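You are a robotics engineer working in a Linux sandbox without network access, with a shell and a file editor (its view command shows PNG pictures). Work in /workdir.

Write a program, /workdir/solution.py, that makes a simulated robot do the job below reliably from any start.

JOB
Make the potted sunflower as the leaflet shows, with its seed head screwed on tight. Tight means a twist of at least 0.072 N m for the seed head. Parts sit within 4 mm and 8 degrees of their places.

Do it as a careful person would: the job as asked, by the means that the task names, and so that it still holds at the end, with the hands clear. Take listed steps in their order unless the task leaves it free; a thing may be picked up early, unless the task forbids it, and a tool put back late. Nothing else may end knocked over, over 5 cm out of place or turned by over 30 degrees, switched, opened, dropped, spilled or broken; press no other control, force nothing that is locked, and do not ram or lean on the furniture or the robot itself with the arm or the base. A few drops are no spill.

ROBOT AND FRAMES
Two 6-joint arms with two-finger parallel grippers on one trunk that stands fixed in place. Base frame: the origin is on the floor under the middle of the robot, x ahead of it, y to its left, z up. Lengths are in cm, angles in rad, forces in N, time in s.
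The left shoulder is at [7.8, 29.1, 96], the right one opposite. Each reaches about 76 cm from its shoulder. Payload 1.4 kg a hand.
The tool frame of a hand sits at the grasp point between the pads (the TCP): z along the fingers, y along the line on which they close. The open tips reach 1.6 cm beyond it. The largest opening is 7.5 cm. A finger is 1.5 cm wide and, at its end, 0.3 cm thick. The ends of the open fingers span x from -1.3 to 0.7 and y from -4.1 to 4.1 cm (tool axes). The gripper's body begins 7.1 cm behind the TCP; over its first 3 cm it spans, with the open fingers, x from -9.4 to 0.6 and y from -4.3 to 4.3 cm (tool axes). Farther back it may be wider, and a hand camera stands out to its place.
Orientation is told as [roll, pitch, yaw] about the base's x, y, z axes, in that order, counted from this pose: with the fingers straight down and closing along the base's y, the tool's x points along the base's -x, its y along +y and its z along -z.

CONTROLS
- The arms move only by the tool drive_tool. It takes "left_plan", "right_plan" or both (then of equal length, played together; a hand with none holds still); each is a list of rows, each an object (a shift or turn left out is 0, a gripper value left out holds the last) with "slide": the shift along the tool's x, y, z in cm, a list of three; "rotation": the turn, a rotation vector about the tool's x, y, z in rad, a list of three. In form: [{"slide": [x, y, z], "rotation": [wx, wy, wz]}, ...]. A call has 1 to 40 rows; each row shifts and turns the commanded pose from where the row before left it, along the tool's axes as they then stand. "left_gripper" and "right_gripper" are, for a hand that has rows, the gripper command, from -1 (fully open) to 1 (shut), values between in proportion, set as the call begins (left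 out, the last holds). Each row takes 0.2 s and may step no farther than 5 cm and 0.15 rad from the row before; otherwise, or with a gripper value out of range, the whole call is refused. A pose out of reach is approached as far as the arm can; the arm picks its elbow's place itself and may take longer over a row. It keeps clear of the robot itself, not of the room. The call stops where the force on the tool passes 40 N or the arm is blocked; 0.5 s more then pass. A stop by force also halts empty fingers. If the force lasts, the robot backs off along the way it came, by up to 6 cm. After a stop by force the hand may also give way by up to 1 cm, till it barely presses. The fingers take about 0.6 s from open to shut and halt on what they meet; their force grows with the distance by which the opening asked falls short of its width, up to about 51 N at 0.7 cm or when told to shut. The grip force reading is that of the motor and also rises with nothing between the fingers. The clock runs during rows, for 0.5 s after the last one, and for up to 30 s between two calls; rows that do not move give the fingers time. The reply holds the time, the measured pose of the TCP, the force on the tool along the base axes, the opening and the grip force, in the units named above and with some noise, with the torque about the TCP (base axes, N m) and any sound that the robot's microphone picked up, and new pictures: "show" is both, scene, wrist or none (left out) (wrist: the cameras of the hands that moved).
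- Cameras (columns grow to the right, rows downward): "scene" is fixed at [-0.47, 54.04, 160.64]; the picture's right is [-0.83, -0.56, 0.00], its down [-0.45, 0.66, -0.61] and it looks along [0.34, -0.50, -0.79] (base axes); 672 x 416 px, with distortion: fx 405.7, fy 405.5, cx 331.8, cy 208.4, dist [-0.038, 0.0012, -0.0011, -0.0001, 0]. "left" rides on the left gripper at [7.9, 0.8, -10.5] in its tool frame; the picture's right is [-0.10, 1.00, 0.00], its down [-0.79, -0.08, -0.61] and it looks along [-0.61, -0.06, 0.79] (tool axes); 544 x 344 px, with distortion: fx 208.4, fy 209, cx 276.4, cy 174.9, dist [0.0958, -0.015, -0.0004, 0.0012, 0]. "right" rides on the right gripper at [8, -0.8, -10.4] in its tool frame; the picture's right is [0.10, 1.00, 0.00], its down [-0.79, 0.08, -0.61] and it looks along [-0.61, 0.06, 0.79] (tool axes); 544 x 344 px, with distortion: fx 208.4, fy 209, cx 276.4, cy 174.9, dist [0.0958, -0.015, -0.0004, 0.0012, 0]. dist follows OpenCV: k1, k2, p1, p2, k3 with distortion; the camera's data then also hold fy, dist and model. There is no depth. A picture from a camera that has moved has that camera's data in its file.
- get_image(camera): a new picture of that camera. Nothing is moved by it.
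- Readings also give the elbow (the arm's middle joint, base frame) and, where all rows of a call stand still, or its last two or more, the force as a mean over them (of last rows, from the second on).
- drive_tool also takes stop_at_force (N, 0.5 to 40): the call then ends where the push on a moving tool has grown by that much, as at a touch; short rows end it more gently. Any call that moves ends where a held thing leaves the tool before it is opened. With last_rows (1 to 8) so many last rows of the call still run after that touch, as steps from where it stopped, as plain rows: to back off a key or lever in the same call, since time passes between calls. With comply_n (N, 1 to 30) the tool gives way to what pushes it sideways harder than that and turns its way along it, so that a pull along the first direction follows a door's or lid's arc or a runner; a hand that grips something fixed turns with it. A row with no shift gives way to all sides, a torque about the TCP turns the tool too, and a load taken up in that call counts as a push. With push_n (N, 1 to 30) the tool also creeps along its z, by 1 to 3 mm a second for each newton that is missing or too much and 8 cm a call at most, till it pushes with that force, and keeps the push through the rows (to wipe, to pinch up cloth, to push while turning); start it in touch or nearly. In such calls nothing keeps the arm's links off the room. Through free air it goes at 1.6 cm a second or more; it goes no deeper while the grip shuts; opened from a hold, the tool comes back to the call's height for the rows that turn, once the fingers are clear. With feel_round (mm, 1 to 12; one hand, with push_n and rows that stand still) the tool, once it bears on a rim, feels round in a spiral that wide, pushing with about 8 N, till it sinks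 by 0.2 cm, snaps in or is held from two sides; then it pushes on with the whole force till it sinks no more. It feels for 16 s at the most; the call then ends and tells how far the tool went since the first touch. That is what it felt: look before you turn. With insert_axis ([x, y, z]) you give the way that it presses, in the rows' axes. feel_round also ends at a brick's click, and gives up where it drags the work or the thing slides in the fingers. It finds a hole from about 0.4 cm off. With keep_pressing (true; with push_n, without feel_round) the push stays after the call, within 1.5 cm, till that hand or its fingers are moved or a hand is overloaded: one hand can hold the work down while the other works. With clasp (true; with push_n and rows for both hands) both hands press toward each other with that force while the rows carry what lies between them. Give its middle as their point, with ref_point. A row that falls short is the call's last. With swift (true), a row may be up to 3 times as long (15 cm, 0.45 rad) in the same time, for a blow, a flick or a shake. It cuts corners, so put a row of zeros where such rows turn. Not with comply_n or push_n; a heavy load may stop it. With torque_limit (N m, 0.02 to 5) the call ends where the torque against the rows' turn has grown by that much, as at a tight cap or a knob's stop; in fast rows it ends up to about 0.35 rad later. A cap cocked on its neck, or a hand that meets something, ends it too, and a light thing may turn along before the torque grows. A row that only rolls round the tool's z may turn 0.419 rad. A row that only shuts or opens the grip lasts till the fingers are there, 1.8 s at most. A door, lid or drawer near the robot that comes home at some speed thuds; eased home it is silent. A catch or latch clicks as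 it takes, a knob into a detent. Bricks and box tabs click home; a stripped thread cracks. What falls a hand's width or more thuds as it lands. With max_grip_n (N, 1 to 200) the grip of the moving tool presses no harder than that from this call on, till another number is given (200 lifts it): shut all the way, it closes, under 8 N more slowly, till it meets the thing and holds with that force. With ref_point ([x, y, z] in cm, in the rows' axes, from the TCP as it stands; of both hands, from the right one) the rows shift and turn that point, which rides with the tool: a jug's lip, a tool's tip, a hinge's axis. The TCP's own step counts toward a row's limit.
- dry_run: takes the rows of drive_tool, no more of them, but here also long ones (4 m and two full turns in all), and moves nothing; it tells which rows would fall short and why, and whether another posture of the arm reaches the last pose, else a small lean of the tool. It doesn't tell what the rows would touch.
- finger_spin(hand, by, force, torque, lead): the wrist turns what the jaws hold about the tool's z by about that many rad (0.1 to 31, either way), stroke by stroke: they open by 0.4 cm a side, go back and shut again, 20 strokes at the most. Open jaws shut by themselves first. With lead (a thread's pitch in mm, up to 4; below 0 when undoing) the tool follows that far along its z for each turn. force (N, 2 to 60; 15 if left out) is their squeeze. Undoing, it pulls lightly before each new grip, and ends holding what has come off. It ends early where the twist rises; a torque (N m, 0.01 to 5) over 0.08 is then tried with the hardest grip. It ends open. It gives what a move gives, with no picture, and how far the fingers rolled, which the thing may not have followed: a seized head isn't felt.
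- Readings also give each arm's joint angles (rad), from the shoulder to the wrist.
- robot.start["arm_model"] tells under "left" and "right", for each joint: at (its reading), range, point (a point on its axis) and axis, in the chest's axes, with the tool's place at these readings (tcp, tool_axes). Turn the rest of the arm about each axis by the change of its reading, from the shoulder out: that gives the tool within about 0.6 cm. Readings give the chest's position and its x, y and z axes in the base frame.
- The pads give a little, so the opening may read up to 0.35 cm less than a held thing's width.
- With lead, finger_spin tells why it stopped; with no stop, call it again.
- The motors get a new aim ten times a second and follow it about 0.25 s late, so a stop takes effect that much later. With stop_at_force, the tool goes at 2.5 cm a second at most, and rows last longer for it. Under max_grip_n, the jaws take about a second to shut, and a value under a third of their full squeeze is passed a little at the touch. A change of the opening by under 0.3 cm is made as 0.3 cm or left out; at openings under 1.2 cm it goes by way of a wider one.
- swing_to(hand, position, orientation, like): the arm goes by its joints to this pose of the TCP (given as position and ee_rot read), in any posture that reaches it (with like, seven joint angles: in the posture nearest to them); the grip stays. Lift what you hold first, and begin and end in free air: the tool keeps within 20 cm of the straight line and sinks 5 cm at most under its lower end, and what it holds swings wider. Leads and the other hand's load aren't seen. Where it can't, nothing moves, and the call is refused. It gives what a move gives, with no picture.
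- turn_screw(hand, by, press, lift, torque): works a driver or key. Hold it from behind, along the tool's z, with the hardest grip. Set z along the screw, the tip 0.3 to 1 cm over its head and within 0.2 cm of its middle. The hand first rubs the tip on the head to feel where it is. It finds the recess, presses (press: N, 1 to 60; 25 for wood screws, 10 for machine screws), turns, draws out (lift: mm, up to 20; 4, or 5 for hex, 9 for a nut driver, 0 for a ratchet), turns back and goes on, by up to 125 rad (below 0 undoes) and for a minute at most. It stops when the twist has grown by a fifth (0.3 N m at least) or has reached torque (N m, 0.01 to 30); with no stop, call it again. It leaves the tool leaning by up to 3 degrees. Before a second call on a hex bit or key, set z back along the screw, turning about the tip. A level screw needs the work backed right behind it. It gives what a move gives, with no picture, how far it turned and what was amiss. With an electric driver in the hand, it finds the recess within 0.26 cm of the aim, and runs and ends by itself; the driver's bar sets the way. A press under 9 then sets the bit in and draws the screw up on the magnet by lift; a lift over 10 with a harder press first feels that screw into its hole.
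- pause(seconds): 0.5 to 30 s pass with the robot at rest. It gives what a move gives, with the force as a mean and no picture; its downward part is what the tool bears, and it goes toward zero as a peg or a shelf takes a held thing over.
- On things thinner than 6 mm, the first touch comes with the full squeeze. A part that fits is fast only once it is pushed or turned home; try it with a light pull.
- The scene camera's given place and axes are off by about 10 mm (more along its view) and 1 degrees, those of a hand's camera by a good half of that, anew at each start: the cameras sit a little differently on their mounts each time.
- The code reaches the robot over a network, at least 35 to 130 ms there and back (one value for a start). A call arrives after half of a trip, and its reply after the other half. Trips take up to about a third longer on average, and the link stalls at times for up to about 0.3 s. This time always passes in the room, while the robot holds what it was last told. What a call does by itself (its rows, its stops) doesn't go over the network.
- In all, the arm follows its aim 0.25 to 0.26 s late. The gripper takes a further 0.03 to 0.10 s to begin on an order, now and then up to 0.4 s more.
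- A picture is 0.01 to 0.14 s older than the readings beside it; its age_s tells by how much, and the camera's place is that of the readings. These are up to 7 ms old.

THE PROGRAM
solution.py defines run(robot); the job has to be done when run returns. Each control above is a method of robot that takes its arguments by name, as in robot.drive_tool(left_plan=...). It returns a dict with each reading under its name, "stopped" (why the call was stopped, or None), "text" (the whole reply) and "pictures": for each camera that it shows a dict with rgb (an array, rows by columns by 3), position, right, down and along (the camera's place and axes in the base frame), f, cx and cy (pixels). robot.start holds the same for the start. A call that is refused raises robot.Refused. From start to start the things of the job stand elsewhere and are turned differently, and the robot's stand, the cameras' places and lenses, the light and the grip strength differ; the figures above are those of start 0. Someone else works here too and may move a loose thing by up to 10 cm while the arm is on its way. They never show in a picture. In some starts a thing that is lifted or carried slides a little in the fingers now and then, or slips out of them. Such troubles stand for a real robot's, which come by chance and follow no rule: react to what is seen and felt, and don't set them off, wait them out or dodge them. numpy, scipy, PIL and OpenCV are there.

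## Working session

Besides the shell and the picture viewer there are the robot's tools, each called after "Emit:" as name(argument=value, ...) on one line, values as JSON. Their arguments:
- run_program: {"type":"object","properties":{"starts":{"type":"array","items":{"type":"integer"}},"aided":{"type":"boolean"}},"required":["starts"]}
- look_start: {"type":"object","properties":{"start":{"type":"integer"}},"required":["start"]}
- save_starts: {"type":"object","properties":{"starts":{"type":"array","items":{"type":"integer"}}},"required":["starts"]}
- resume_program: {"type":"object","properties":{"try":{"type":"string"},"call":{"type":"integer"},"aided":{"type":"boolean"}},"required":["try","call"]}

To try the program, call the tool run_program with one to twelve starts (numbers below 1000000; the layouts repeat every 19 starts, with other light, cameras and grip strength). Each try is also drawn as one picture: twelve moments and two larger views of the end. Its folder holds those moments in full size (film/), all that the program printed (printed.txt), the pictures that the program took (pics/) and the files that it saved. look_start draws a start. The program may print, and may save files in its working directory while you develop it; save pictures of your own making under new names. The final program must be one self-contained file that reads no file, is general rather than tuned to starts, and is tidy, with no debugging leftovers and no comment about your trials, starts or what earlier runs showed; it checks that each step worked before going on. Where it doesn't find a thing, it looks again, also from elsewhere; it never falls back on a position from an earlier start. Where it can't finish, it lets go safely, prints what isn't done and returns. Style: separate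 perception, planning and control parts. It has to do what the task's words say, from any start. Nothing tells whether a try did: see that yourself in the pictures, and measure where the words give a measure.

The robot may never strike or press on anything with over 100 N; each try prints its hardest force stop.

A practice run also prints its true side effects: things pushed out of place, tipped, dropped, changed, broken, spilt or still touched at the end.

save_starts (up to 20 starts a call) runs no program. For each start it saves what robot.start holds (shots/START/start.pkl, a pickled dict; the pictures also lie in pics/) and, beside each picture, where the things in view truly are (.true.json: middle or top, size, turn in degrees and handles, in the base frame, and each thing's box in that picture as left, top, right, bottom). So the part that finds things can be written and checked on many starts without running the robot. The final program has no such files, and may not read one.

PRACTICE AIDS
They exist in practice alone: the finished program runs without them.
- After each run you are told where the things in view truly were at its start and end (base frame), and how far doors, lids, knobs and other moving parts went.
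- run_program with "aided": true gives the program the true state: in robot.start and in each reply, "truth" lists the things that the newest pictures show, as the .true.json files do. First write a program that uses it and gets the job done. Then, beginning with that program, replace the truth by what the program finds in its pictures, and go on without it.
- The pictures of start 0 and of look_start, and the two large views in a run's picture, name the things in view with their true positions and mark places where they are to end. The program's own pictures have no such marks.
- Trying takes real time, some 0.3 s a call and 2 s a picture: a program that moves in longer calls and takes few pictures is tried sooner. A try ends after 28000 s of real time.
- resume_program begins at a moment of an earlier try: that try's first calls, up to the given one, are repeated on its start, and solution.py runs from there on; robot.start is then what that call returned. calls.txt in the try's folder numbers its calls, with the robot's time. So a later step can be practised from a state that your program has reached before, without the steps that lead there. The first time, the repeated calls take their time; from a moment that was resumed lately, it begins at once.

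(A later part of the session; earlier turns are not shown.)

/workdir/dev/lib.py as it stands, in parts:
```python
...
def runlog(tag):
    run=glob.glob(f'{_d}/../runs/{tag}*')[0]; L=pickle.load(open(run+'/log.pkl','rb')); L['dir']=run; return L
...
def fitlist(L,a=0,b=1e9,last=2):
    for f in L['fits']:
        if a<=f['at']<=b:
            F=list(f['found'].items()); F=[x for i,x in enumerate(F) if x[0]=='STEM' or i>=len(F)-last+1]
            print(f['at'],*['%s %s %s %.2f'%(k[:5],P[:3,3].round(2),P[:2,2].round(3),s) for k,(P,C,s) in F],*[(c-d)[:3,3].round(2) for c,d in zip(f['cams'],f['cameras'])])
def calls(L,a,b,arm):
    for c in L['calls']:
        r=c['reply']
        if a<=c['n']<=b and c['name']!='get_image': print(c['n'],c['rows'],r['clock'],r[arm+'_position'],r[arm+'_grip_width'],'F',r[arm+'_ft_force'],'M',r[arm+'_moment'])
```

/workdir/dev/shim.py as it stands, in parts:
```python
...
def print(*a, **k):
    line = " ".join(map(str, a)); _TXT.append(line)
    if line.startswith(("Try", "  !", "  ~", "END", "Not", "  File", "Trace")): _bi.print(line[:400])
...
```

```bash
cd /workdir/dev; cat p4_scene.py; cat shim.py lib.py build.py ed.py
```

```text
TABLE = 75.0
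BOARD_THICKNESS = 0.8
POT_HEIGHT, SOIL_HEIGHT = 8.8, 8.4
STEM_FLANGE, STEM_SHOULDER, STEM_LENGTH = 8.5, 14.5, 19.6
SURE, LIKELY = 0.55, 0.4  # shares of a thing's outline that must match: to find it, and to follow it


@dataclass(eq=False)
class Kind:
    """What a thing looks like, in its own frame: z up from the middle of its underside."""
    name: str
    contours: list
    repeats: int          # how often its look repeats round z; 0 if it is round
    levels: tuple         # heights over the table at which its colour is looked for
    radius: float = 0.0   # of the hub
    height: float = 0.0   # of the hub
    grip: float = 0.0     # height at which the fingertips belong

    @property
    def pieces(self):
        return self.contours[0].pieces


def hub_part(name, colour, radius, height, bore, grip, count, strand, *stations):
    body = [lathed((radius, 0), (radius, height))] + petals(count, strand, *stations)
    contours = [Contour(body, colour), Contour([lathed((radius, height))], colour, "lighter", 8),
                Contour([lathed((bore, height))], colour, "darker", 4)]
    return Kind(name, contours, count, (1.4,), radius, height, grip)


BOARD = Kind("board", [Contour([box((-13.44, 13.44), (-9.44, 9.44), (0, BOARD_THICKNESS))], "wood", worth=20)],
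             2, (BOARD_THICKNESS,))
POT = Kind("pot", [Contour([lathed((4.27, 0), (5.3, 6.7)), lathed((5.62, 6.7), (5.72, POT_HEIGHT))],
                           "terracotta")], 0, (3, 6))
STEM = Kind("stem", [Contour([lathed((0.785, 3), (0.785, STEM_FLANGE)),
                              lathed((0.86, STEM_FLANGE - 0.15), (0.86, STEM_FLANGE)),
                              lathed((0.545, STEM_FLANGE), (0.545, STEM_SHOULDER))], "green"),
                     Contour([lathed((0.26, STEM_SHOULDER), (0.26, STEM_LENGTH))], "green", "any", 4),
                     Contour([box((-0.56, 0.56), (-0.56, 0.56), (0, 2.9))], "green", worth=8)],
            0, (5, 7, 9, 11, 13), 0.545, STEM_SHOULDER, 9.0)
POT_HOLE = Kind("hole", [Contour([box((-0.8, 0.8), (-0.8, 0.8), (SOIL_HEIGHT,))], "brown", "darker", 10),
                         POT.contours[0]], 4, ())
LEAVES = hub_part("leaf pair", "green", 1.08, 1.83, 0.62, 0.8, 2, 0.22, (1.3, 0.3, 0.3), (2.3, 1.25, 0.33),
                  (3.8, 1.45, 0.6), (5.6, 1.0, 1.22), (7.05, 0, 2.0))
CALYX = hub_part("calyx", "green", 1.21, 1.2, 0.34, 0.5, 6, 0.25, (1.3, 0.14, 0.25), (1.7, 0.31, 0.3),
                 (2.15, 0.34, 0.36), (2.6, 0.26, 0.47), (2.92, 0, 0.6))
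LARGE_RING = hub_part("large petal ring", "yellow", 1.32, 1.5, 0.34, 0.78, 12, 0.27, (1.5, 0.2, 0.25),
                      (2.8, 0.5, 0.3), (3.9, 0.6, 0.6), (5.0, 0.48, 0.97), (5.98, 0, 1.42))
SMALL_RING = hub_part("small petal ring", "orange", 1.31, 1.5, 0.33, 0.78, 10, 0.25, (1.5, 0.11, 0.25),
                      (2.2, 0.44, 0.4), (3.05, 0.54, 0.68), (3.84, 0.37, 1.08), (4.33, 0, 1.42))
SEED_HEAD = Kind("seed head", [Contour([lathed((1.87, 0), (2.02, 0.3), (2.02, 0.95), (1.75, 1.5),
                                               (1.0, 1.8), (0.3, 1.9))], "brown")], 0, (1.4,), 2.0, 1.2, 0.25)


def nudged(pose, x):
    """Poses shifted by x[:3] and turned by x[3:] about their own origins, along the base axes."""
    moved = pose.copy()
    moved[..., :3, :3] = turn(x[..., 3:]) @ pose[..., :3, :3]
    moved[..., :3, 3] += x[..., :3]
    return moved


def doubt(shift, lift, tilt, yaw):
    """The covariance of a pose from its standard errors."""
    return np.diag(np.square([shift, shift, lift, tilt, tilt, yaw]))


@dataclass
class Sighting:
    """Where a thing was seen, how surely, and what share of its visible outline matched."""
    pose: np.ndarray
    covariance: np.ndarray
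    support: float = 0.0

    @property
    def point(self):
        return self.pose[:3, 3]

    @property
    def tilt(self):
        return angle_between(self.pose[:3, 2], UP)


def measure_together(things, cameras, reaches, riders=()):
    """Fits the poses of things and cameras to pictures.

    things is {kind: rough Sighting} and cameras {view: covariance of its pose}.  riders are pairs
    of a thing and the thing or view that carries it; its covariance is then about its carrier.
    Gives the new Sightings and {view: its camera's pose}.
    """
    keys, count = [*things, *cameras], len(things)
    starts = [thing.pose for thing in things.values()] + [view.camera for view in cameras]
    links = np.eye(6 * len(keys)).reshape(len(keys), 6, len(keys), 6)
    for rider, carrier in [map(keys.index, pair) for pair in riders]:
        links[rider, :, carrier] = np.eye(6)
        links[rider, :3, carrier, 3:] = np.cross(np.eye(3), (starts[rider] - starts[carrier])[:3, 3]).T
    links = links.reshape(6 * len(keys), -1)
    prior = links @ block_diag(*[thing.covariance for thing in things.values()], *cameras.values()) @ links.T

    def poses_for(x):
        return nudged(np.array(starts), x.reshape(-1, 6))

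    def placements(x):
        poses = poses_for(x)
        return (inverse(poses[count:])[:, None] @ poses[:count]).reshape(-1, 4, 4)

    x, covariance, matched = fit_contours([(view, kind.contours) for view in cameras for kind in things],
                                          placements, prior, reaches)
    poses, found = poses_for(x), {}
    for k, kind in enumerate(things):
        outline, part = np.concatenate(matched[k::count]), slice(6 * k, 6 * k + 6)
        found[kind] = Sighting(poses[k], covariance[part, part], outline.sum() / max(len(outline), 25))
    return found, dict(zip(cameras, poses[count:]))


def measure(kind, views, guess, covariance, reaches=(8, 5, 3, 2)):
    """Fits one thing's pose to pictures, of which the first is taken as it reads."""
    cameras = {view: doubt(0.15, 0.1, 0.003, 0.003) * (1e-4 if view is views[0] else 1) for view in views}
    return measure_together({kind: Sighting(guess, covariance)}, cameras, reaches)[0][kind]


def candidates(kind, views, count, cell=0.3):
    """The likeliest upright poses of a thing, from a map of its colour over the table."""
    xs, ys = np.arange(10, 78, cell), np.arange(-62, 62, cell)
    evidence = 0
    for height in kind.levels:
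        points = np.stack(np.meshgrid(xs, ys, TABLE + height), -1)[:, :, 0]
        votes, weights = 0, 1e-6
        for view in views:
            local = apply(inverse(view.camera), points)
            pixels = view.pixels(local)
            weight = (view.sample(view.hidden, pixels, 255) < 128) * (local[..., 2] > 3) / length(local) ** 3
            votes = votes + weight * view.sample(view.share(kind.contours[0].colour), pixels)
            weights = weights + weight
        evidence = evidence + np.float32(votes / weights) / len(kind.levels)
    half = int((max(length(piece[:, :2]).max() for piece in kind.pieces) + 2) / cell)
    yaws = np.arange(0, 2 * np.pi / kind.repeats, 0.11) if kind.repeats else [0.0]
    scores = []
    for yaw in yaws:
        inside = np.zeros((2 * half + 1,) * 2, np.uint8)
        for piece in kind.pieces:
            corners = np.int32(np.round(apply(upright(0.0, yaw), piece)[:, :2] / cell + half))
            cv2.fillConvexPoly(inside, cv2.convexHull(corners), 1)
        gap = cv2.distanceTransform(1 - inside, cv2.DIST_L2, 3) * cell
        border = (gap > 0.3) & (gap < 2)
        scores.append(cv2.filter2D(evidence, -1, np.float32(inside / inside.sum() - border / border.sum())))
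    best, score = np.argmax(scores, 0), np.max(scores, 0)
    poses = []
    while len(poses) < count and score.max() > 0.12:
        row, column = np.unravel_index(np.argmax(score), score.shape)
        poses.append(upright([xs[column], ys[row], TABLE], yaws[best[row, column]]))
        cv2.circle(score, (int(column), int(row)), half + 3, 0.0, -1)
    return poses


def search(kind, views):
    """Looks for a loose thing all over the table; gives its best Sighting, or None."""
    standing = kind in (POT, STEM)
    lift = 0.0 if kind is POT else BOARD_THICKNESS
    covariance = doubt(1, 0.15, 0.01, 0.01) if standing else doubt(1, 0.5, 0.2, 0.1)
    found = []
    for pose in candidates(kind, views, 4):
        near = sorted(views, key=lambda view: -view.prominence(pose[:3, 3] + UP * np.mean(kind.levels)))[:4]
        found.append(measure(kind, near, shifted(pose, UP * lift), covariance))
    found = [sighting for sighting in found if sighting.support > SURE]
    return max(found, key=lambda sighting: sighting.support, default=None)


def calibrate_fingers(arm, views):
    """Finds where the camera really sits from the outline of the fingers in its pictures."""
    given = inverse(arm.given_mount)
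    shifts = np.stack(np.meshgrid(*[np.arange(-2.4, 2.5, 0.2)] * 3), -1).reshape(-1, 3)
    score = 0
    for view in views:
        view.hidden[:] = 0
        view.hide(given, [PALM])
        points, _, normals, _ = view.outline(given, fingers(view.opening))
        pixels, margin = view.pixels(apply(given, points[::3]) + shifts[:, None]), 3 * normals[::3]
        dark = view.share("dark")
        score = score + np.mean(view.sample(dark, pixels - margin) * (1 - view.sample(dark, pixels + margin)), 1)
    guess = shifted(given, shifts[np.argmax(score)])
    for view in views:
        view.hidden[:] = 0
        view.hide(guess, [PALM])
    sightings = [(view, [Contour(fingers(view.opening), "dark")]) for view in views]
    x, _, _ = fit_contours(sightings, lambda x: np.array([nudged(guess, x)] * len(views)),
                           doubt(0.5, 0.5, 0.008, 0.008), (5, 3, 2, 2))
    arm.grip = nudged(guess, x)
    set_errors(arm, ARM_ERRORS[0])
    for view in views:
        view.hidden[:] = 0
        view.hide(arm.grip, fingers(view.opening) + [PALM])


# what an arm's joint offsets, camera mount and stand are off by: the usual values and their spread
ARM_ERRORS = np.array([[0, 0.008, 0.006, 0, 0, 0, 0.15, 0, -0.35, 0, -0.007, 0, 0.1, 0, -0.2, 0, -0.022],
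                       [0.006, 0.009, 0.006, 0.045, 0.03, 0.05, 0.12, 0.05, 0.12, 0.003, 0.006, 0.003,
                        0.2, 0.1, 0.06, 0.0015, 0.006]])


def set_errors(arm, errors):
    """The readings hide part of the wrist's offset by a shift of the whole arm."""
    shift = errors[12:15] + [22 * errors[3], 8 * errors[4] - 3 * errors[5], 0]
    arm.errors, arm.offsets, arm.mount = errors, errors[:6], nudged(inverse(arm.grip), errors[6:12])
    arm.stand = shifted(turned_about(np.eye(4), arm.base, turn([*errors[15:], 0])), shift)


def calibrate_arms(arms, views):
    """Finds the arms' errors that make all pictures agree on the two boards and the pot.

    Gives the boards' poses, or None if they and the pot were not clearly seen.
    """
    poses = candidates(BOARD, views, 2) + candidates(POT, views, 1)
    if len(poses) < 3:
        return None
    kinds, (usual, spread) = (BOARD, BOARD, POT), ARM_ERRORS
    joints = [np.array([view.q for view in views if view.arm is arm]) for arm in arms]
    views = [view for arm in arms for view in views if view.arm is arm]

    def unpack(x):
        for arm, part in zip(arms, x[9:].reshape(2, -1)):
            set_errors(arm, usual + part)
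        return np.array([nudged(pose, np.r_[dx, dy, 0, 0, 0, yaw])
                         for pose, (dx, dy, yaw) in zip(poses, x[:9].reshape(3, 3))])

    def placements(x):
        things = unpack(x)
        cameras = np.vstack([arm.camera_at(q) for arm, q in zip(arms, joints)])
        return (inverse(cameras)[:, None] @ things).reshape(-1, 4, 4)

    start = np.r_[np.zeros(9), np.concatenate([arm.errors - usual for arm in arms])]
    x, _, matched = fit_contours([(view, kind.contours) for view in views for kind in kinds], placements,
                                 np.diag(np.square([4, 4, 0.15] * 3 + [*spread] * 2)),
                                 (30, 22, 15, 10, 6, 4, 3, 2), start)
    things = unpack(x)
    return things[:2] if min(np.concatenate(matched[k::3]).mean() for k in range(3)) > 0.45 else None


# ---------------------------------------------------------------- development shim (not in the final file)
import pickle as _pk, traceback as _tb, base64 as _b64, zlib as _zl, time as _time
np.set_printoptions(precision=2, suppress=True, linewidth=170)
import builtins as _bi
_TXT = []
def print(*a, **k):
    line = " ".join(map(str, a)); _TXT.append(line)
    if line.startswith(("Try", "  !", "  ~", "END", "Not", "  File", "Trace")): _bi.print(line[:400])
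_LOG = {"views": [], "fits": [], "calls": [], "ckpt": {}}
_NAMES = {'plaster-filled flower pot': POT, 'sunflower stem': STEM, 'leaf pair': LEAVES, 'calyx': CALYX,
          'large petal ring': LARGE_RING, 'small petal ring': SMALL_RING, 'seed head': SEED_HEAD}
_KINDS = {k: v for k, v in globals().items() if isinstance(v, Kind)}
_KNAME = {v: k for k, v in _KINDS.items()}
class _Proxy:
    def __init__(s, robot, n=0): s._r = robot; s.start = robot.start; s.Refused = robot.Refused; s.n = n; s.truth = {}; s.last = robot.start
    def __getattr__(s, name):
        f = getattr(s._r, name)
        def g(*a, **k):
            r = f(*a, **k); s.n += 1; s.last = r
            tr = r.get("truth")
            if tr:
                for t in (tr["things"] if isinstance(tr, dict) else tr): s.truth[t["name"]] = dict(t, call=s.n)
            _LOG["calls"].append(dict(n=s.n, name=name, args={x: y for x, y in k.items() if "plan" not in x}, rows=max([len(y) for x, y in k.items() if "plan" in x] + [0]),
                aims={a.name: a.aim.copy() for a in _JOB[0].body.arms},
                reply={x: y for x, y in r.items() if x not in ("pictures", "arm_model")}))
            if r.get("stopped") or "out of reach" in r["text"]: print("  !", s.n, r.get("stopped"), [l[:150] for l in r["text"].split("\n") if "reach" in l])
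            for l in r["text"].split("\n"):
                if "sound" in l.lower() or "heard" in l.lower(): print("  ~", s.n, l[:150])
            return r
        return g
_JOB = [None]
def _cal(a): return dict(offsets=a.offsets.copy(), mount=a.mount.copy(), grip=a.grip.copy(), q=a.q.copy(), opening=a.opening, way=a.way.copy(), drift=a.drift.copy(), stand=a.stand.copy())
_look = Body.look
def _look2(self, arm):
    v = _look(self, arm); v.n = self.robot.n
    p = self.robot.last["pictures"][arm.name]
    _LOG["views"].append(dict(n=v.n, arm=arm.name, pic={k: x for k, x in p.items() if k != "rgb"}, arms={a.name: _cal(a) for a in self.arms},
                              truth={k: dict(t) for k, t in self.robot.truth.items()},
                              held={a.name: (_KNAME[h[0]], h[1]) for a, h in _JOB[0].scene.held.items()}))
    return v
Body.look = _look2
_mt = measure_together
def measure_together(things, cameras, reaches, riders=()):
    r = _mt(things, cameras, reaches, riders)
    d = lambda T: {_KNAME.get(x, x.name): (y.pose.copy(), y.covariance.copy(), y.support) for x, y in T.items()}
    nm = lambda x: _KNAME[x] if isinstance(x, Kind) else x.n
    _LOG["fits"].append(dict(things=d(things), views=[v.n for v in cameras], slack=list(cameras.values()), reaches=reaches, riders=[(nm(a), nm(b)) for a, b in riders],
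                             found=d(r[0]), cameras=[v.camera for v in cameras], cams=list(r[1].values()), at=_JOB[0].body.robot.n))
    return r
class _P(_pk.Pickler):
    def persistent_id(s, o):
        if isinstance(o, Kind): return _KNAME[o]
        if isinstance(o, _Proxy): return "robot"
        if isinstance(o, type) and o.__name__ in globals() and globals()[o.__name__] is o and o.__module__ == Kind.__module__: return "cls:" + o.__name__
def _dump(job):
    import io; f = io.BytesIO(); _P(f, 2).dump(job); return f.getvalue()
def _load(data, robot):
    import io
    class U(_pk.Unpickler):
        def persistent_load(s, i): return robot if i == "robot" else globals()[i[4:] if i.startswith("cls:") else i]
    return U(io.BytesIO(data)).load()
def run(robot):
    if _RESUME:
        first, n, data = _RESUME; robot = _Proxy(robot, n); job = _load(_zl.decompress(_b64.b64decode(data)), robot)
    else:
        first = 0; robot = _Proxy(robot); job = Job(robot)
        _LOG["start"] = {k: ({c: {x: y for x, y in p.items() if x != "rgb"} for c, p in v.items()} if k == "pictures" else v) for k, v in robot.start.items()}
    _JOB[0] = job
    try:
        for i, step in enumerate(job.steps()):
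            if i < first: continue
            _LOG["ckpt"][i] = (robot.n, _dump(job))
            if i >= _STOP: break
            t = _time.process_time(); step()
            print("step", i, "done: call", robot.n, "clock", [c["reply"]["clock"] for c in _LOG["calls"] if "clock" in c["reply"]][-1:], "cpu %.0f" % (_time.process_time() - t))
        _extra(job)
    except Exception:
        _TXT.append(_tb.format_exc()); print("END", _tb.format_exc().splitlines()[-1], [l.strip()[-30:] for l in _tb.format_exc().splitlines() if "File" in l][-3:])
    _LOG["ckpt"]["end"] = (robot.n, _dump(job))
    open("out.txt", "w").write("\n".join(_TXT) + "\n"); print("END", [l for l in _TXT if l.startswith("step")][-1:], [l for l in _TXT if l.startswith("tight")])
    _pk.dump(_LOG, open("log.pkl", "wb"))
def _extra(job): pass
import os,pickle,glob,json,time
from scipy.optimize import least_squares
_d=os.path.dirname(os.path.abspath(__file__))
for _f in sorted(glob.glob(_d+'/p[0-9]_*.py')):
    if 'tmp' not in _f: exec(compile(open(_f).read(),_f,'exec'))
np.set_printoptions(precision=3,suppress=True,linewidth=170)
def load(path):
    S,L=pickle.load(open(path,'rb')); A={n:Arm(S,n) for n in ('left','right')}; V=[]
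    for l in L:
        a=A[l['arm']]; a.q=l['q']; a.opening=l['opening']; v=View(l['pic'],a); v.log=l; V.append(v)
    return S,A,V
def show(view,items=(),scale=2,crop=None,gamma=0.75):
    "items: (pixels,colour)"
    im=(255*np.clip(view.rgb[...,::-1],0,1)**gamma).astype(np.uint8)
    x0,y0,x1,y1=crop or (0,0,im.shape[1],im.shape[0]); x0=max(int(x0),0); y0=max(int(y0),0)
    im=im[y0:int(y1),x0:int(x1)]
    if im.size==0: return np.zeros((10,10,3),np.uint8)
    im=cv2.resize(im,None,fx=scale,fy=scale,interpolation=cv2.INTER_CUBIC)
    for px,c in items:
        for p in px:
            if np.all(np.abs(p)<5000): cv2.circle(im,tuple(np.int32(((p-[x0,y0]+0.5)*scale-0.5)*8)),8,c,-1,cv2.LINE_AA,3)
    return im[::-1,::-1].copy()
def hcat(ims):
    H=max(i.shape[0] for i in ims); return np.hstack([cv2.copyMakeBorder(i,0,H-i.shape[0],0,3,0) for i in ims])
def vcat(ims):
    W=max(i.shape[1] for i in ims); return np.vstack([cv2.copyMakeBorder(i,0,3,0,W-i.shape[1],0) for i in ims])
def grid(ims,n,out='../v/a.png'): cv2.imwrite(out,vcat([hcat(ims[i:i+n]) for i in range(0,len(ims),n)]))
def nudged_own(P,x): return P@frame(turn(x[3:6]),x[:3])
def hulldist(view,placement,pieces,px):
    "signed pixel distance of points to the union"
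    best=np.full(len(px),1e9)
    for piece in pieces:
        p=view.pixels(apply(placement,piece)); loc=apply(placement,piece); fl=loc[:,:2]/loc[:,2:]
        o=cv2.convexHull(np.float32(fl*200),returnPoints=False)[:,0]; h=fl[o]*200; s=np.roll(h,-1,0)-h; n=unit(s)@[[0,-1],[1,0]]
        best=np.minimum(best,(px@n.T-np.sum(h*n,1)).max(1))
    return best
def undist(view,px):
    K=np.array([[view.focal[0],0,view.centre[0]],[0,view.focal[1],view.centre[1]],[0,0,1]])
    return cv2.undistortPoints(px[:,None].astype(float),K,view.distortion)[:,0]*200
NAMES={'plaster-filled flower pot':POT,'sunflower stem':STEM,'leaf pair':LEAVES,'calyx':CALYX,'large petal ring':LARGE_RING,'small petal ring':SMALL_RING,'seed head':SEED_HEAD}
def truth(n):
    T={}
    for f in glob.glob(f'{_d}/../shots/{n%19}/pics/*.true.json'):
        for t in json.load(open(f))['things']: T[t['name']]=t
    return T
class FakeRobot:
    def __init__(s,n): s.start=pickle.load(open(f'{_d}/../shots/{n}/start.pkl','rb'))
def world(n):
    b=Body(FakeRobot(n)); sc=Scene(); T=truth(n)
    for name,k in NAMES.items():
        t=T[name]; sc.seen[k]=Sighting(upright([*t['centre'][:2],max(t['foot_top_z'][0],t['centre'][2]-t['size'][2]/2)],np.radians(t['yaw'])),np.eye(6))
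    sc.boards=[upright([*T[k]['centre'][:2],75],np.radians(T[k]['yaw'])) for k in ('petal board','stem board')]
    sc.keep_off_leaflet()
    for a in b.arms: a.opening=0
    pl=Planner(b,sc)
    for a in b.arms: a.q=pl.home[a]
    return b,sc,pl
def hpr(P):
    z=P[:3,2]; h=heading_of(z); p=np.arccos(-z[2]); R=hand_frame(0.,h,p)[:3,:3].T@P[:3,:3]; return np.round([h,p,np.arctan2(R[1,0],R[0,0])],2)
def runlog(tag):
    run=glob.glob(f'{_d}/../runs/{tag}*')[0]; L=pickle.load(open(run+'/log.pkl','rb')); L['dir']=run; return L
_S0=None
def arms_of(cal,start):
    A={}
    for n,c in cal.items():
        a=Arm(start,n); a.__dict__.update({k:np.copy(x) if isinstance(x,np.ndarray) else x for k,x in c.items()}); A[n]=a
    return A
def startof(L):
    if 'start' in L: return L['start']
    n=L['dir'].split('start')[-1]
    for r in sorted(glob.glob(f'{_d}/../runs/*_start{n}/log.pkl'))[::-1]:
        M=pickle.load(open(r,'rb'))
        if isinstance(M,dict) and 'start' in M: L['start']=M['start']; return M['start']
def getview(L,n,cal=None):
    e=[v for v in L['views'] if v['n']==n][0]; A=arms_of(e['arms'],startof(L))
    if cal:
        for k,a in A.items(): a.offsets,a.mount,a.grip,a.stand=cal[k]['offsets'],cal[k]['mount'],cal[k]['grip'],cal[k].get('stand',np.eye(4))
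    a=A[e['arm']]; o=A['left' if e['arm']=='right' else 'right']
    F=sorted([f for f in glob.glob(L['dir']+'/pics/*.png') if 'scene' not in f],key=lambda f:int(os.path.basename(f).split('_')[0]))
    f=F[len(F)-len(L['views'])+[v['n'] for v in L['views']].index(n)]; assert e['arm'] in f
    v=View(dict(e['pic'],rgb=cv2.imread(f)[...,::-1]),a); v.n=n; v.log=e; v.other=o
    v.hide(a.grip,fingers(a.opening)+[PALM]); v.hide(inverse(v.camera)@o.pose,fingers(o.opening)+HAND_BODY); return v
KINDS={k:v for k,v in list(globals().items()) if isinstance(v,Kind)}
def fitpics(L,ats,scale=4,w=70,h=50,up=0.5,draw=True,which=-1):
    ims=[]
    for f in [f for f in L['fits'] if f['at'] in ats]:
        for n,cam in zip(f['views'],f['cams']):
            v=getview(L,n); it=[]
            for (k,(P,C,s)),col in zip(f['found'].items(),((255,255,0),(255,0,255),(0,0,255),(0,255,255),(255,0,0),(255,255,255),(0,255,0))):
                for c in KINDS[k].contours: it.append((v.outline(inverse(cam)@P,c.pieces)[1],col))
            c=v.pixels(apply(inverse(cam)@list(f['found'].values())[which][0],up*UP)); ims.append(show(v,it if draw else [],scale,(c[0]-w,c[1]-h,c[0]+w,c[1]+h)))
    return ims
def fitlist(L,a=0,b=1e9,last=2):
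    for f in L['fits']:
        if a<=f['at']<=b:
            F=list(f['found'].items()); F=[x for i,x in enumerate(F) if x[0]=='STEM' or i>=len(F)-last+1]
            print(f['at'],*['%s %s %s %.2f'%(k[:5],P[:3,3].round(2),P[:2,2].round(3),s) for k,(P,C,s) in F],*[(c-d)[:3,3].round(2) for c,d in zip(f['cams'],f['cameras'])])
def calls(L,a,b,arm):
    for c in L['calls']:
        r=c['reply']
        if a<=c['n']<=b and c['name']!='get_image': print(c['n'],c['rows'],r['clock'],r[arm+'_position'],r[arm+'_grip_width'],'F',r[arm+'_ft_force'],'M',r[arm+'_moment'])
"""build.py [final] [stop=N] [resume=RUN:STEP[:FIRST]] [extra=file]"""
import sys,glob,pickle,base64,zlib,os
d=os.path.dirname(os.path.abspath(__file__))
o=dict(a.split('=') if '=' in a else (a,1) for a in sys.argv[1:])
s='\n\n'.join(open(f).read().rstrip('\n')+'\n' for f in sorted(glob.glob(d+'/p[0-9]_*.py')))
if 'final' not in o:
    s+=open(d+'/shim.py').read()+'_STOP=%s\n'%o.get('stop',99); r=None
    if 'resume' in o:
        run,step,*first=o['resume'].split(':'); run=glob.glob(d+'/../runs/'+run+'*')[0]
        n,data=pickle.load(open(run+'/log.pkl','rb'))['ckpt'][int(step) if step!='end' else step]
        r=(int(first[0] if first else step),n,base64.b64encode(zlib.compress(data)).decode()); print('resume try',os.path.basename(run),'call',n)
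    s+='_RESUME=%r\n'%(r,)
    if 'extra' in o: s+=open(d+'/'+o['extra']).read()
compile(s,'solution.py','exec'); open(d+'/../solution.py','w').write(s); print(s.count('\n'),'lines')
def sub(f,a,b):
    f={'0':'p0_head.py','2':'p2_shapes.py','3':'p3_vision.py','4':'p4_scene.py','5':'p5_control.py','6':'p6_plan.py','7':'p7_job.py','8':'p8_job.py'}.get(str(f),f)
    s=open(f).read(); assert s.count(a)==1,(f,s.count(a),a); open(f,'w').write(s.replace(a,b))
def cut(f,a,b,new=''):
    f={'0':'p0_head.py','2':'p2_shapes.py','3':'p3_vision.py','4':'p4_scene.py','5':'p5_control.py','6':'p6_plan.py','7':'p7_job.py','8':'p8_job.py'}.get(str(f),f)
    s=open(f).read(); assert s.count(a)==1,(f,s.count(a),a); i=s.index(a); j=s.index(b,i); open(f,'w').write(s[:i]+new+s[j:])
```

```bash
cd /workdir/runs; for s in 0 1 2; do echo "=== $s"; grep -v "^line" 024_start$s/out.txt | cut -c1-170 | head -90; done
```

```text
=== 0
step 0 done: call 15 clock [16.7] cpu 7
pull to [39.28  1.42 75.  ]
step 1 done: call 30 clock [82.7] cpu 1
take stem right 3.2 0.8
  pick [-0.05 -0.16  0.17] [-1.2 -0.3 -0.5]
  corner [0.05 0.   9.09] 1.01
dip 2.500000000000001 [-0.11  0.01  1.63] [-0.4  0.1 -0.1]
stem 0.0 [-0.02 -0.03  0.1 ] [0.   0.01] [ 1.3  1.4 -0.7]
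check stem 0.12 0.011 0.9
step 2 done: call 72 clock [147.1] cpu 3
take leaf pair right 3.3 0.6
  pick [-0.14 -0.27  0.16] [-1.7  0.6  1.9]
  corner [-0.22  0.06  0.96] 1.96
dip 19.6 [-0.11  0.02 18.69] [-2.1 -0.2 -0.8]
dip 14.5 [ 0.05  0.04 13.9 ] [-1.  -1.3  0.6]
check leaf pair 0.1 0.014 0.85
step 3 done: call 124 clock [218.4] cpu 3
take calyx left 3.1 0.5
Trying again: the calyx is not where it was.
Trying again: a pose is out of the right arm's reach.
Trying again: a pose is out of the right arm's reach.
Trying again: a pose is out of the right arm's reach.
Trying again: a pose is out of the right arm's reach.
Traceback (most recent call last):
  File "solution.py", line 1750, in run
    t = _time.process_time(); step()
                              ~~~~^^
  File "solution.py", line 1669, in <lambda>
    return [self.survey, self.fetch_pot] + [lambda kind=kind: self.add(kind) for kind in SEATS] + [self.tighten]
                                                              ~~~~~~~~^^^^^^
  File "solution.py", line 1596, in add
    raise Trouble(f"the {kind.name} could not be put in its place")
<run_path>.Trouble: the calyx could not be put in its place

END <run_path>.Trouble: the calyx could not be put in its place ['olution.py", line 1750, in run', 'on.py", line 1669, in <lambda>', 'olution.py", line 1596, in add']
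=== 1
step 0 done: call 15 clock [16.5] cpu 7
pull to [42.41  4.79 75.  ]
Trying again: the pot is not where it should be.
pull to [42.41  4.34 75.  ]
Trying again: the pot is not where it should be.
pull to [42.41  4.7  75.  ]
Trying again: the pot is not where it should be.
Traceback (most recent call last):
  File "solution.py", line 1750, in run
    t = _time.process_time(); step()
                              ~~~~^^
  File "solution.py", line 1501, in fetch_pot
    raise Trouble("the pot could not be brought within reach")
<run_path>.Trouble: the pot could not be brought within reach

END <run_path>.Trouble: the pot could not be brought within reach ['olution.py", line 1750, in run', 'n.py", line 1501, in fetch_pot']
=== 2
step 0 done: call 15 clock [17.4] cpu 6
pull to [33.99 -6.55 75.  ]
step 1 done: call 30 clock [77.7] cpu 1
take stem right 3.0 0.8
  pick [0.01 0.04 0.07] [-0.8  1.   1. ]
  corner [0.15 0.01 9.03] 0.99
dip 2.500000000000001 [-0.04  0.01  1.62] [-0.1  0.1  0.7]
stem 0.0 [ 0.   -0.04  0.18] [0. 0.] [ 1.2  0.8 -0.7]
check stem 0.12 0.004 0.93
step 2 done: call 71 clock [138.5] cpu 3
take leaf pair right 1.8 0.5
  pick [ 0.2   0.01 -0.11] [-0.4 -0.1  0.5]
  corner [ 0.42 -0.03  0.48] 2.1
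dip 19.6 [ 0.   -0.08 18.58] [-0.2 -1.   0. ]
dip 14.5 [-0.02  0.02 13.59] [-0.4 -0.8  0.1]
check leaf pair 0.14 0.02 0.89
step 3 done: call 107 clock [202.4] cpu 3
take calyx left 2.9 0.5
  pick [ 0.37 -0.02 -0.09] [-0.9  0.6  3.9]
  pick [ 0.44  0.06 -0.05] [1.3 0.1 0.9]
  pick [ 0.38 -0.01  0.02] [-1.   0.   4.1]
  pick [0.4  0.16 0.03] [-1.2 -0.4  3. ]
  corner [0.42 0.01 0.61] 2.25
dip 19.6 [-0.01  0.06 18.33] [-1.6  1.5 -0.7]
check calyx 0.12 0.006 0.83
step 4 done: call 171 clock [286.8] cpu 4
take large petal ring left 3.2 0.5
  pick [ 0.53 -0.03  0.18] [-3.7  0.6 10. ]
  pick [ 0.36 -0.09  0.25] [-2.6 -0.2  8.4]
  pick [0.45 0.01 0.22] [-3.8  0.1 10.9]
  pick [ 0.62 -0.15  0.14] [-3.9  0.3  9.6]
  pick [ 0.6  -0.19  0.12] [-2.8 -0.4  9.7]
Trying again: the fingers could not be brought round the large petal ring.
take large petal ring left 3.3 0.5
  pick [0.4  0.01 0.24] [-4.1 -0.3 10.3]
  pick [0.19 0.02 0.27] [-4.2  0.6 12.9]
  corner [0.13 0.02 1.01] 2.37
Trying again: the stem is not where it should be.
take large petal ring left 3.3 0.5
  pick [0.3  0.09 0.21] [-4.3 -0.4  9.7]
  pick [0.37 0.08 0.19] [-3.4 -0.1  8.7]
  pick [ 0.71 -0.02  0.28] [-4.7  1.5 12.8]
  pick [0.59 0.1  0.29] [-3.6  0.9 11.6]
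  pick [0.73 0.06 0.28] [-5.1  1.  12.6]
Trying again: the fingers could not be brought round the large petal ring.
take large petal ring left 3.3 0.5
  pick [0.24 0.01 0.28] [-2.3  0.1  7. ]
  corner [ 0.3  -0.01  0.95] 2.34
dip 19.6 [ 0.06  0.06 18.97] [-0.7  1.1 -0.5]
check large petal ring -0.01 0.006 0.85
step 5 done: call 349 clock [601.5] cpu 17
take small petal ring right 3.5 0.5
  pick [0.22 0.04 0.27] [-1.7 -0.1  6.3]
  corner [0.22 0.02 0.94] 2.46
dip 19.6 [ 0.02 -0.04 18.74] [-0.6  0.1  0.1]
check small petal ring -0.02 0.017 0.84
step 6 done: call 378 clock [657.5] cpu 3
Trying again: neither hand can take the seed head where it lies.
Trying again: neither hand can take the seed head where it lies.
Trying again: neither hand can take the seed head where it lies.
Trying again: neither hand can take the seed head where it lies.
Trying again: neither hand can take the seed head where it lies.
Traceback (most recent call last):
  File "solution.py", line 1750, in run
    t = _time.process_time(); step()
                              ~~~~^^
  File "solution.py", line 1669, in <lambda>
    return [self.survey, self.fetch_pot] + [lambda kind=kind: self.add(kind) for kind in SEATS] + [self.tighten]
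                                                              ~~~~~~~~^^^^^^
  File "solution.py", line 1596, in add
    raise Trouble(f"the {kind.name} could not be put in its place")
<run_path>.Trouble: the seed head could not be put in its place

END <run_path>.Trouble: the seed head could not be put in its place ['olution.py", line 1750, in run', 'on.py", line 1669, in <lambda>', 'olution.py", line 1596, in add']
```

```bash
cd /workdir/runs; for s in 3 5 6; do echo "=== $s"; grep -v "^line\|^  File\|^    " 024_start$s/out.txt | cut -c1-170 | head -90; done
```

```text
=== 3
step 0 done: call 15 clock [16.5] cpu 6
pull to [40.2  -0.56 75.  ]
step 1 done: call 30 clock [78.5] cpu 1
take stem right 3.4 0.8
  pick [-0.22 -0.07 -0.24] [-2.9 -0.6  0.3]
  corner [-0.28  0.03  8.99] 0.96
dip 2.500000000000001 [-0.04 -0.08  1.8 ] [-1.   0.7  0.8]
stem 0.0 [-0.08  0.06  0.16] [0.01 0.  ] [ 0.8  1.4 -0.4]
check stem 0.06 0.004 0.88
step 2 done: call 82 clock [144.8] cpu 4
take leaf pair right 3.5 0.5
Trying again: the leaf pair is not where it was.
take leaf pair right 3.5 0.5
  pick [ 0.13 -0.11 -0.15] [-0.6  0.5  0.6]
  corner [ 0.14 -0.    0.57] 2.08
dip 19.6 [ 0.06 -0.04 18.42] [-1.5 -0.7  0. ]
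dip 14.5 [-0.09  0.05 13.61] [-1.3 -0.5 -0.2]
check leaf pair 0.42 0.068 0.76
take leaf pair right 3.8 0.5
  pick [-0.42  0.08  1.49] [0.1 0.8 4.7]
  pick [-1.11  0.36  1.7 ] [ 0.9 -0.6  6.5]
  pick [-1.31  0.46  1.79] [ 2.  -0.9  5.7]
  pick [-0.74  0.26  1.65] [ 1.5 -0.4  5.1]
  pick [-0.98  0.14  1.6 ] [-0.3  0.5  6.4]
Trying again: the fingers could not be brought round the leaf pair.
check leaf pair 0.15 0.014 0.77
step 3 done: call 202 clock [351.8] cpu 20
take calyx left 3.2 0.5
  pick [ 0.19 -0.   -0.12] [-0.3  0.9  0.9]
  corner [ 0.15 -0.01  0.45] 2.21
  ! 212 stopped in row 8 (left hand): the held thing left the tool; the commanded pose is now the measured one []
Trying again: a part slipped out of the left hand.
take calyx left 3.0 0.5
  pick [ 0.13 -0.21  0.06] [ 0.3 -0.1  1.4]
  corner [ 0.14 -0.05  0.58] 2.24
dip 19.6 [-0.18 -0.1  18.36] [-2.4  1.4 -2.2]
check calyx 0.1 0.019 0.72
step 4 done: call 277 clock [482.2] cpu 7
take large petal ring left 3.3 0.5
  pick [0.21 0.05 0.11] [-2.9 -0.4  7.9]
  corner [ 0.26 -0.    0.79] 2.39
dip 19.6 [-0.13 -0.09 18.75] [-0.7  0.5 -0.3]
check large petal ring 0.0 0.005 0.64
step 5 done: call 331 clock [557.0] cpu 5
take small petal ring right 3.5 0.5
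  pick [ 0.03 -0.18  0.3 ] [-0.5  0.6  3. ]
  pick [-0.08 -0.03  0.7 ] [0.5 0.8 0.7]
  pick [-0.08 -0.09  0.62] [-0.2 -0.3  0.3]
  pick [ 0.   -0.03  0.55] [-0.5 -0.3  0.8]
  pick [-0.16  0.07  0.57] [-0.4  1.3  1. ]
Trying again: the fingers could not be brought round the small petal ring.
take small petal ring right 3.7 0.5
  pick [ 0.04 -0.43  0.29] [-0.8  1.3  3.5]
  corner [-0.05  0.02  0.87] 2.34
dip 19.6 [ 0.01  0.04 18.53] [ 0.2 -0.6  1. ]
check small petal ring 0.0 0.015 0.83
step 6 done: call 425 clock [712.8] cpu 10
take seed head left 2.1 0.5
  pick [0.18 0.23 0.12] [-1.8  1.5  3.6]
  corner [ 0.29 -0.01  0.2 ] 3.85
dip 19.6 [ 0.02 -0.17 19.04] [-2.7  2.6 -1.1]
Trying again: the seed head did not stay on the plant.
Trying again: a pose is out of the right arm's reach.
Trying again: neither hand can take the seed head where it lies.
Trying again: neither hand can take the seed head where it lies.
Trying again: neither hand can take the seed head where it lies.
Traceback (most recent call last):
<run_path>.Trouble: the seed head could not be put in its place

END <run_path>.Trouble: the seed head could not be put in its place ['olution.py", line 1750, in run', 'on.py", line 1669, in <lambda>', 'olution.py", line 1596, in add']
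=== 5
step 0 done: call 15 clock [17.0] cpu 7
pull to [38.99 -2.09 75.  ]
step 1 done: call 30 clock [78.2] cpu 1
take stem right 2.9 0.8
  pick [-0.    0.17 -0.11] [-1.4 -0.5  0.2]
  corner [0.08 0.04 9.07] 0.98
  ! 41 stopped in row 21 (right hand): the held thing left the tool; the commanded pose is now the measured one []
Trying again: a part slipped out of the right hand.
Trying again: the stem is nowhere to be seen.
Trying again: the stem is nowhere to be seen.
Trying again: the stem is nowhere to be seen.
Trying again: the stem is nowhere to be seen.
Traceback (most recent call last):
<run_path>.Trouble: the stem could not be put in its place

END <run_path>.Trouble: the stem could not be put in its place ['olution.py", line 1750, in run', 'on.py", line 1669, in <lambda>', 'olution.py", line 1596, in add']
=== 6
step 0 done: call 15 clock [16.7] cpu 7
pull to [41.54  1.05 75.  ]
step 1 done: call 30 clock [78.8] cpu 1
take stem right 3.2 0.8
  pick [ 0.06 -0.06  0.37] [-1.1  0.   0.7]
  corner [0.26 0.04 9.51] 0.98
dip 2.500000000000001 [-0.04  0.1   1.84] [-0.5 -0.2 -0.1]
stem 0.0 [ 0.02 -0.01  0.53] [-0.    0.02] [1.2 0.3 2. ]
stem 0.0 [ 0.04 -0.02  0.09] [-0.01  0.01] [-0.8 -0.6  0.5]
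check stem 0.14 0.004 0.94
step 2 done: call 64 clock [129.3] cpu 3
take leaf pair right 3.2 0.6
  pick [0.3  0.17 0.1 ] [-2.1  0.5  5.5]
  pick [ 0.48  0.09 -0.  ] [-0.3  0.7  1.4]
  pick [ 0.71 -0.1   0.11] [-4.3  0.5  8.4]
  pick [ 0.76 -0.19  0.06] [-3.9  2.   9.8]
  pick [ 0.77 -0.14  0.08] [-4.6  1.  10.6]
Trying again: the fingers could not be brought round the leaf pair.
take leaf pair right 3.4 0.6
  pick [ 0.09  0.04 -0.11] [-0.2  0.3  0.8]
  corner [0.07 0.01 0.63] 2.1
dip 19.6 [-0.06 -0.16 18.97] [-0.4 -0.5 -0.4]
dip 14.5 [-0.05  0.07 14.43] [-2.7 -1.9  2.1]
dip 14.5 [-0.09  0.06 14.39] [-2.3 -1.8  3.3]
dip 14.5 [-0.04  0.05 14.46] [-2.9 -1.8  2.8]
dip 14.5 [-0.01  0.   14.45] [-2.2 -1.3  3.1]
dip 14.5 [ 0.07  0.   14.48] [-0.7 -0.4  2.4]
dip 14.5 [-0.07  0.08 14.47] [-1.2 -1.3  1.9]
dip 14.5 [-0.06 -0.06 14.46] [-0.8 -2.3  2.6]
dip 14.5 [-0.    0.11 14.48] [-2.8 -2.1  3.5]
dip 14.5 [-0.04  0.01 14.47] [-2.3 -2.   2.4]
Trying again: the leaf pair would not go in.
check leaf pair 5.96 0.115 0.66
take leaf pair left 3.7 0.5
  pick [-0.09 -0.08  0.23] [ 2.5 -1.2  0.3]
  pick [ 0.25 -0.12  0.06] [0.2 0.7 0.4]
Trying again: the fingers did not close on the leaf pair.
check leaf pair 5.99 0.106 0.6
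take leaf pair left 3.7 0.6
  pick [0.04 0.08 0.26] [ 2.1 -1.2  0. ]
  pick [ 0.2   0.05 -0.08] [ 1.5 -1.8  0.9]
Trying again: the fingers did not close on the leaf pair.
check leaf pair 6.05 0.037 0.82
take leaf pair left 3.7 0.5
  pick [0.11 0.11 0.03] [ 1.9 -1.8  1.1]
Trying again: the fingers did not close on the leaf pair.
check leaf pair 6.07 0.037 0.82
Traceback (most recent call last):
<run_path>.Trouble: the leaf pair could not be put in its place

END <run_path>.Trouble: the leaf pair could not be put in its place ['olution.py", line 1750, in run', 'on.py", line 1669, in <lambda>', 'olution.py", line 1596, in add']
```

```bash
cd /workdir/dev; cat > t1.py <<'E'
from lib import *
L=runlog('024_start1')
fitlist(L,15,70,1+1)
for v in L['views']:
    if v['n']>15: t=v['truth']['plaster-filled flower pot']; print(v['n'],v['arm'],t['centre'],t['yaw'],t.get('tilt'))
calls(L,16,32,'left'); calls(L,16,32,'right')
E
python3 t1.py | cut -c1-200 | head -120
```

```text
15 POT [55.66  7.79 74.84] [-0.001  0.001] 0.91 [0. 0. 0.] [-0.07 -0.08 -0.02] [-0.06  0.01 -0.  ] [-0.02  0.05 -0.02]
15 POT [61.77  8.75 75.12] [-0. -0.] 0.07 [-0. -0. -0.] [-0.01  0.2  -0.02] [ 0.04 -0.16 -0.02] [-0.01  0.01 -0.01]
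15 STEM [ 54.09 -24.78  75.74] [-0.004 -0.004] 0.93 [ 0. -0. -0.] [ 0.02  0.01 -0.01] [-0.04 -0.07  0.01] [0.   0.11 0.03]
15 STEM [ 50.18 -62.    75.81] [-0.001 -0.002] 0.14 [-0.  0. -0.] [0. 0. 0.] [0. 0. 0.] [0. 0. 0.]
15 STEM [ 57.22 -25.89  75.82] [ 0.005 -0.004] 0.35 [ 0.  0. -0.] [ 0.02 -0.35  0.01] [-0.08 -0.09  0.03] [0. 0. 0.]
15 STEM [34.37 35.6  75.61] [-0.006 -0.012] 0.11 [-0. -0.  0.] [0.03 0.32 0.03] [0. 0. 0.] [0. 0. 0.]
15 LEAVE [ 39.71 -27.27  75.46] [-0.324 -0.023] 0.89 [0. 0. 0.] [-0.04 -0.12 -0.05] [-0.02 -0.03 -0.03] [-0.09 -0.08  0.  ]
15 LEAVE [36.57 30.22 75.63] [-0.145  0.096] 0.14 [-0.  0. -0.] [ 0.   -0.13  0.  ] [ 0.03 -0.04 -0.02] [0.01 0.04 0.05]
15 LEAVE [65.06 41.33 75.32] [-0.106  0.05 ] 0.29 [ 0. -0.  0.] [-0.11  0.1  -0.05] [ 0.05 -0.14 -0.02] [-0.1   0.08  0.  ]
15 LEAVE [ 43.98 -35.95  75.19] [-0.291  0.058] 0.15 [-0.  0. -0.] [0.02 0.02 0.01] [-0.04 -0.06  0.03] [ 0.06  0.02 -0.  ]
15 CALYX [37.12 34.22 75.48] [-0.324  0.011] 0.81 [ 0. -0.  0.] [-0.14 -0.02 -0.04] [-0.11  0.03 -0.01] [-0.05  0.   -0.01]
15 CALYX [ 42.02 -31.11  75.61] [-0.125  0.005] 0.17 [0. 0. 0.] [-0.03  0.1  -0.01] [-0.12 -0.21 -0.01] [ 0.04  0.05 -0.02]
15 CALYX [ 37.64 -23.84  75.5 ] [-0.004  0.047] 0.16 [-0.  0. -0.] [ 0.16 -0.05  0.03] [ 0.05 -0.02  0.01] [-0.15 -0.08  0.01]
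15 CALYX [63.29 44.62 75.28] [ 0.252 -0.015] 0.46 [ 0. -0.  0.] [-0.11 -0.03 -0.07] [-0.01 -0.   -0.01] [-0.01  0.03  0.01]
15 LARGE [50.06 32.52 75.75] [-0.004 -0.002] 0.83 [0. 0. 0.] [-0.11  0.01 -0.05] [-0.02 -0.01  0.01] [-0.12 -0.12 -0.05]
15 SMALL [ 54.24 -18.2   75.66] [-0.025  0.007] 0.92 [-0.  0.  0.] [-0.02 -0.03 -0.01] [ 0.03 -0.01  0.01] [ 0.   -0.   -0.01]
15 SMALL [77.53 -2.04 76.57] [-0.021  0.021] 0.15 [ 0.  0. -0.] [0.02 0.02 0.02] [ 0.01 -0.08 -0.02] [-0.03  0.03 -0.03]
15 SMALL [ 22.54 -38.21  75.81] [-0.139 -0.401] 0.21 [-0.  0. -0.] [0. 0. 0.] [0. 0. 0.] [0. 0. 0.]
15 SEED_ [37.32 18.98 75.66] [-0.04   0.133] 0.96 [-0. -0. -0.] [ 0.04  0.11 -0.02] [0.12 0.09 0.03] [-0.03  0.07  0.04]
15 SEED_ [71.41 56.29 75.43] [-0.002  0.062] 0.13 [-0.  0. -0.] [ 0.02 -0.02 -0.  ] [0.   0.01 0.  ] [ 0.02 -0.    0.01]
15 SEED_ [48.91 11.52 75.51] [ 0.122 -0.169] 0.13 [ 0. -0.  0.] [-0. -0. -0.] [0. 0. 0.] [ 0.   -0.01  0.  ]
15 SEED_ [73.2  62.37 75.61] [0.332 0.093] 0.22 [-0.  0. -0.] [-0.01 -0.   -0.01] [-0.02 -0.05 -0.03] [0.03 0.03 0.06]
19 POT [55.64  7.79 75.  ] [0. 0.] 0.67 [ 0.37 -0.04  0.21] [ 0.26 -0.1   0.09]
30 POT [47.72  4.72 75.06] [0.001 0.   ] 0.08 [ 0. -0.  0.] [-0.08  0.07 -0.03]
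38 POT [54.38  7.35 74.98] [-0.005 -0.001] 0.85 [-0. -0. -0.] [ 0.05  0.04 -0.  ] [0.06 0.06 0.04] [-0.02  0.06  0.01]
38 POT [61.26  6.94 75.01] [-0.    -0.001] 0.06 [-0.  0. -0.] [ 0.01 -0.01 -0.  ] [0. 0. 0.] [0. 0. 0.]
44 POT [54.36  7.34 75.  ] [-0. -0.] 0.68 [0.33 0.09 0.24] [0.34 0.07 0.16]
55 POT [43.51  3.14 75.1 ] [-0. -0.] 0.02 [0. 0. 0.] [-0.04  0.   -0.02]
63 POT [52.96  6.7  75.02] [-0.007 -0.001] 0.82 [-0. -0. -0.] [ 0.06 -0.    0.02] [0.09 0.06 0.06] [-0.02  0.04  0.01]
63 POT [59.01  6.18 75.03] [-0.001 -0.001] 0.07 [-0. -0. -0.] [0.03 0.03 0.  ] [ 0.02 -0.03 -0.01] [-0. -0. -0.]
69 POT [52.94  6.7  75.  ] [-0.  0.] 0.74 [0.36 0.04 0.24] [0.35 0.04 0.11]
18 left [55.5, 7.5, 79.4] 14.0 0
19 right [55.5, 7.5, 79.4] 14.0 0
26 left [54.2, 7.0, 79.4] 14.0 0
29 right [54.2, 7.0, 79.4] 14.0 0
32 left [54.2, 7.0, 79.4] 14.0 0
34 right [54.2, 7.0, 79.4] 14.0 0
36 left [54.2, 7.0, 79.4] 14.0 0
38 right [54.2, 7.0, 79.4] 14.0 0
43 left [54.2, 7.0, 79.4] 14.0 0
44 right [54.2, 7.0, 79.4] 14.0 0
51 left [52.8, 6.4, 79.4] 15.0 0
54 right [52.8, 6.4, 79.4] 15.0 0
57 left [52.8, 6.4, 79.4] 15.0 0
59 right [52.8, 6.4, 79.4] 15.0 0
61 left [52.8, 6.4, 79.4] 15.0 0
63 right [52.8, 6.4, 79.4] 15.0 0
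68 left [52.8, 6.4, 79.4] 15.0 0
69 right [52.8, 6.4, 79.4] 15.0 0
76 left [51.3, 5.9, 79.4] 14.0 0
79 right [51.3, 5.9, 79.4] 14.0 0
82 left [51.3, 5.9, 79.4] 14.0 0
84 right [51.3, 5.9, 79.4] 14.0 0
86 left [51.3, 5.9, 79.4] 14.0 0
88 right [51.3, 5.9, 79.4] 14.0 0
16 24 28.3 [56.9, 15.3, 78.2] 0.0 F [-2.2, 0.0, 0.9] M [-0.01, 0.0, 0.01]
17 31 35.2 [56.99, 15.23, 78.3] 0.0 F [-2.7, -0.8, 2.5] M [0.08, 0.0, 0.01]
20 9 37.9 [57.23, 12.83, 77.8] 0.0 F [-0.4, 4.3, 0.6] M [0.06, 0.07, -0.03]
21 27 43.9 [42.07, 8.13, 77.79] 0.0 F [1.4, 0.0, -0.6] M [0.04, 0.0, -0.03]
22 11 46.7 [42.53, 13.14, 78.82] 0.0 F [0.5, -0.3, -1.1] M [-0.01, -0.02, 0.03]
23 22 51.7 [26.77, 32.94, 102.25] 0.0 F [-0.2, -0.7, -0.2] M [0.0, -0.03, 0.02]
24 26 57.4 [26.77, 32.99, 102.31] 0.0 F [-0.4, -0.8, -1.0] M [-0.04, -0.03, 0.0]
25 22 62.5 [41.62, 4.29, 92.38] 0.0 F [-2.1, 2.1, -0.5] M [0.0, 0.04, 0.01]
27 22 67.5 [26.77, 33.17, 102.28] 0.0 F [1.0, -0.1, 0.9] M [0.0, 0.0, 0.03]
28 27 73.6 [26.72, 33.17, 102.24] 0.0 F [0.8, 0.0, 0.7] M [0.06, -0.01, 0.01]
30 27 79.6 [26.67, 33.18, 102.21] 0.0 F [0.6, 0.4, 0.0] M [0.02, 0.0, 0.01]
31 10 82.3 [29.38, 29.84, 100.71] 0.0 F [-2.1, 0.4, -1.4] M [0.02, -0.03, -0.01]
16 24 28.3 [33.18, -37.2, 99.22] 0.0 F [1.0, 0.1, 1.6] M [-0.03, -0.03, 0.0]
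17 31 35.2 [58.42, 0.81, 78.08] 0.0 F [-3.0, -1.8, 0.5] M [0.01, -0.04, 0.03]
20 9 37.9 [59.06, 3.68, 78.15] 0.0 F [-2.3, -2.4, 1.1] M [0.0, 0.03, 0.03]
21 27 43.9 [43.53, 1.25, 77.33] 0.0 F [1.8, 0.2, -1.3] M [0.02, 0.02, 0.02]
22 11 46.7 [43.78, -3.39, 78.49] 0.0 F [1.8, 0.7, -0.5] M [0.03, -0.03, -0.05]
23 22 51.7 [43.75, -3.43, 78.5] 0.0 F [0.4, 1.4, -1.4] M [0.02, -0.01, -0.03]
24 26 57.4 [26.88, -33.1, 102.15] 0.0 F [-0.1, 0.2, -1.0] M [0.02, -0.03, -0.01]
25 22 62.5 [26.81, -33.15, 102.21] 0.0 F [-0.5, 0.1, -0.7] M [-0.02, 0.01, -0.02]
27 22 67.5 [26.84, -33.14, 102.26] 0.0 F [0.3, 0.2, -1.7] M [0.03, -0.01, -0.03]
28 27 73.6 [41.89, 5.28, 92.25] 0.0 F [-1.0, -2.6, -0.3] M [-0.01, 0.02, 0.03]
30 27 79.6 [27.46, -33.31, 102.16] 0.0 F [0.7, 0.2, 1.0] M [0.02, 0.02, -0.04]
31 10 82.3 [27.45, -33.31, 102.14] 0.0 F [0.5, 0.9, 1.1] M [-0.02, 0.01, 0.01]
```

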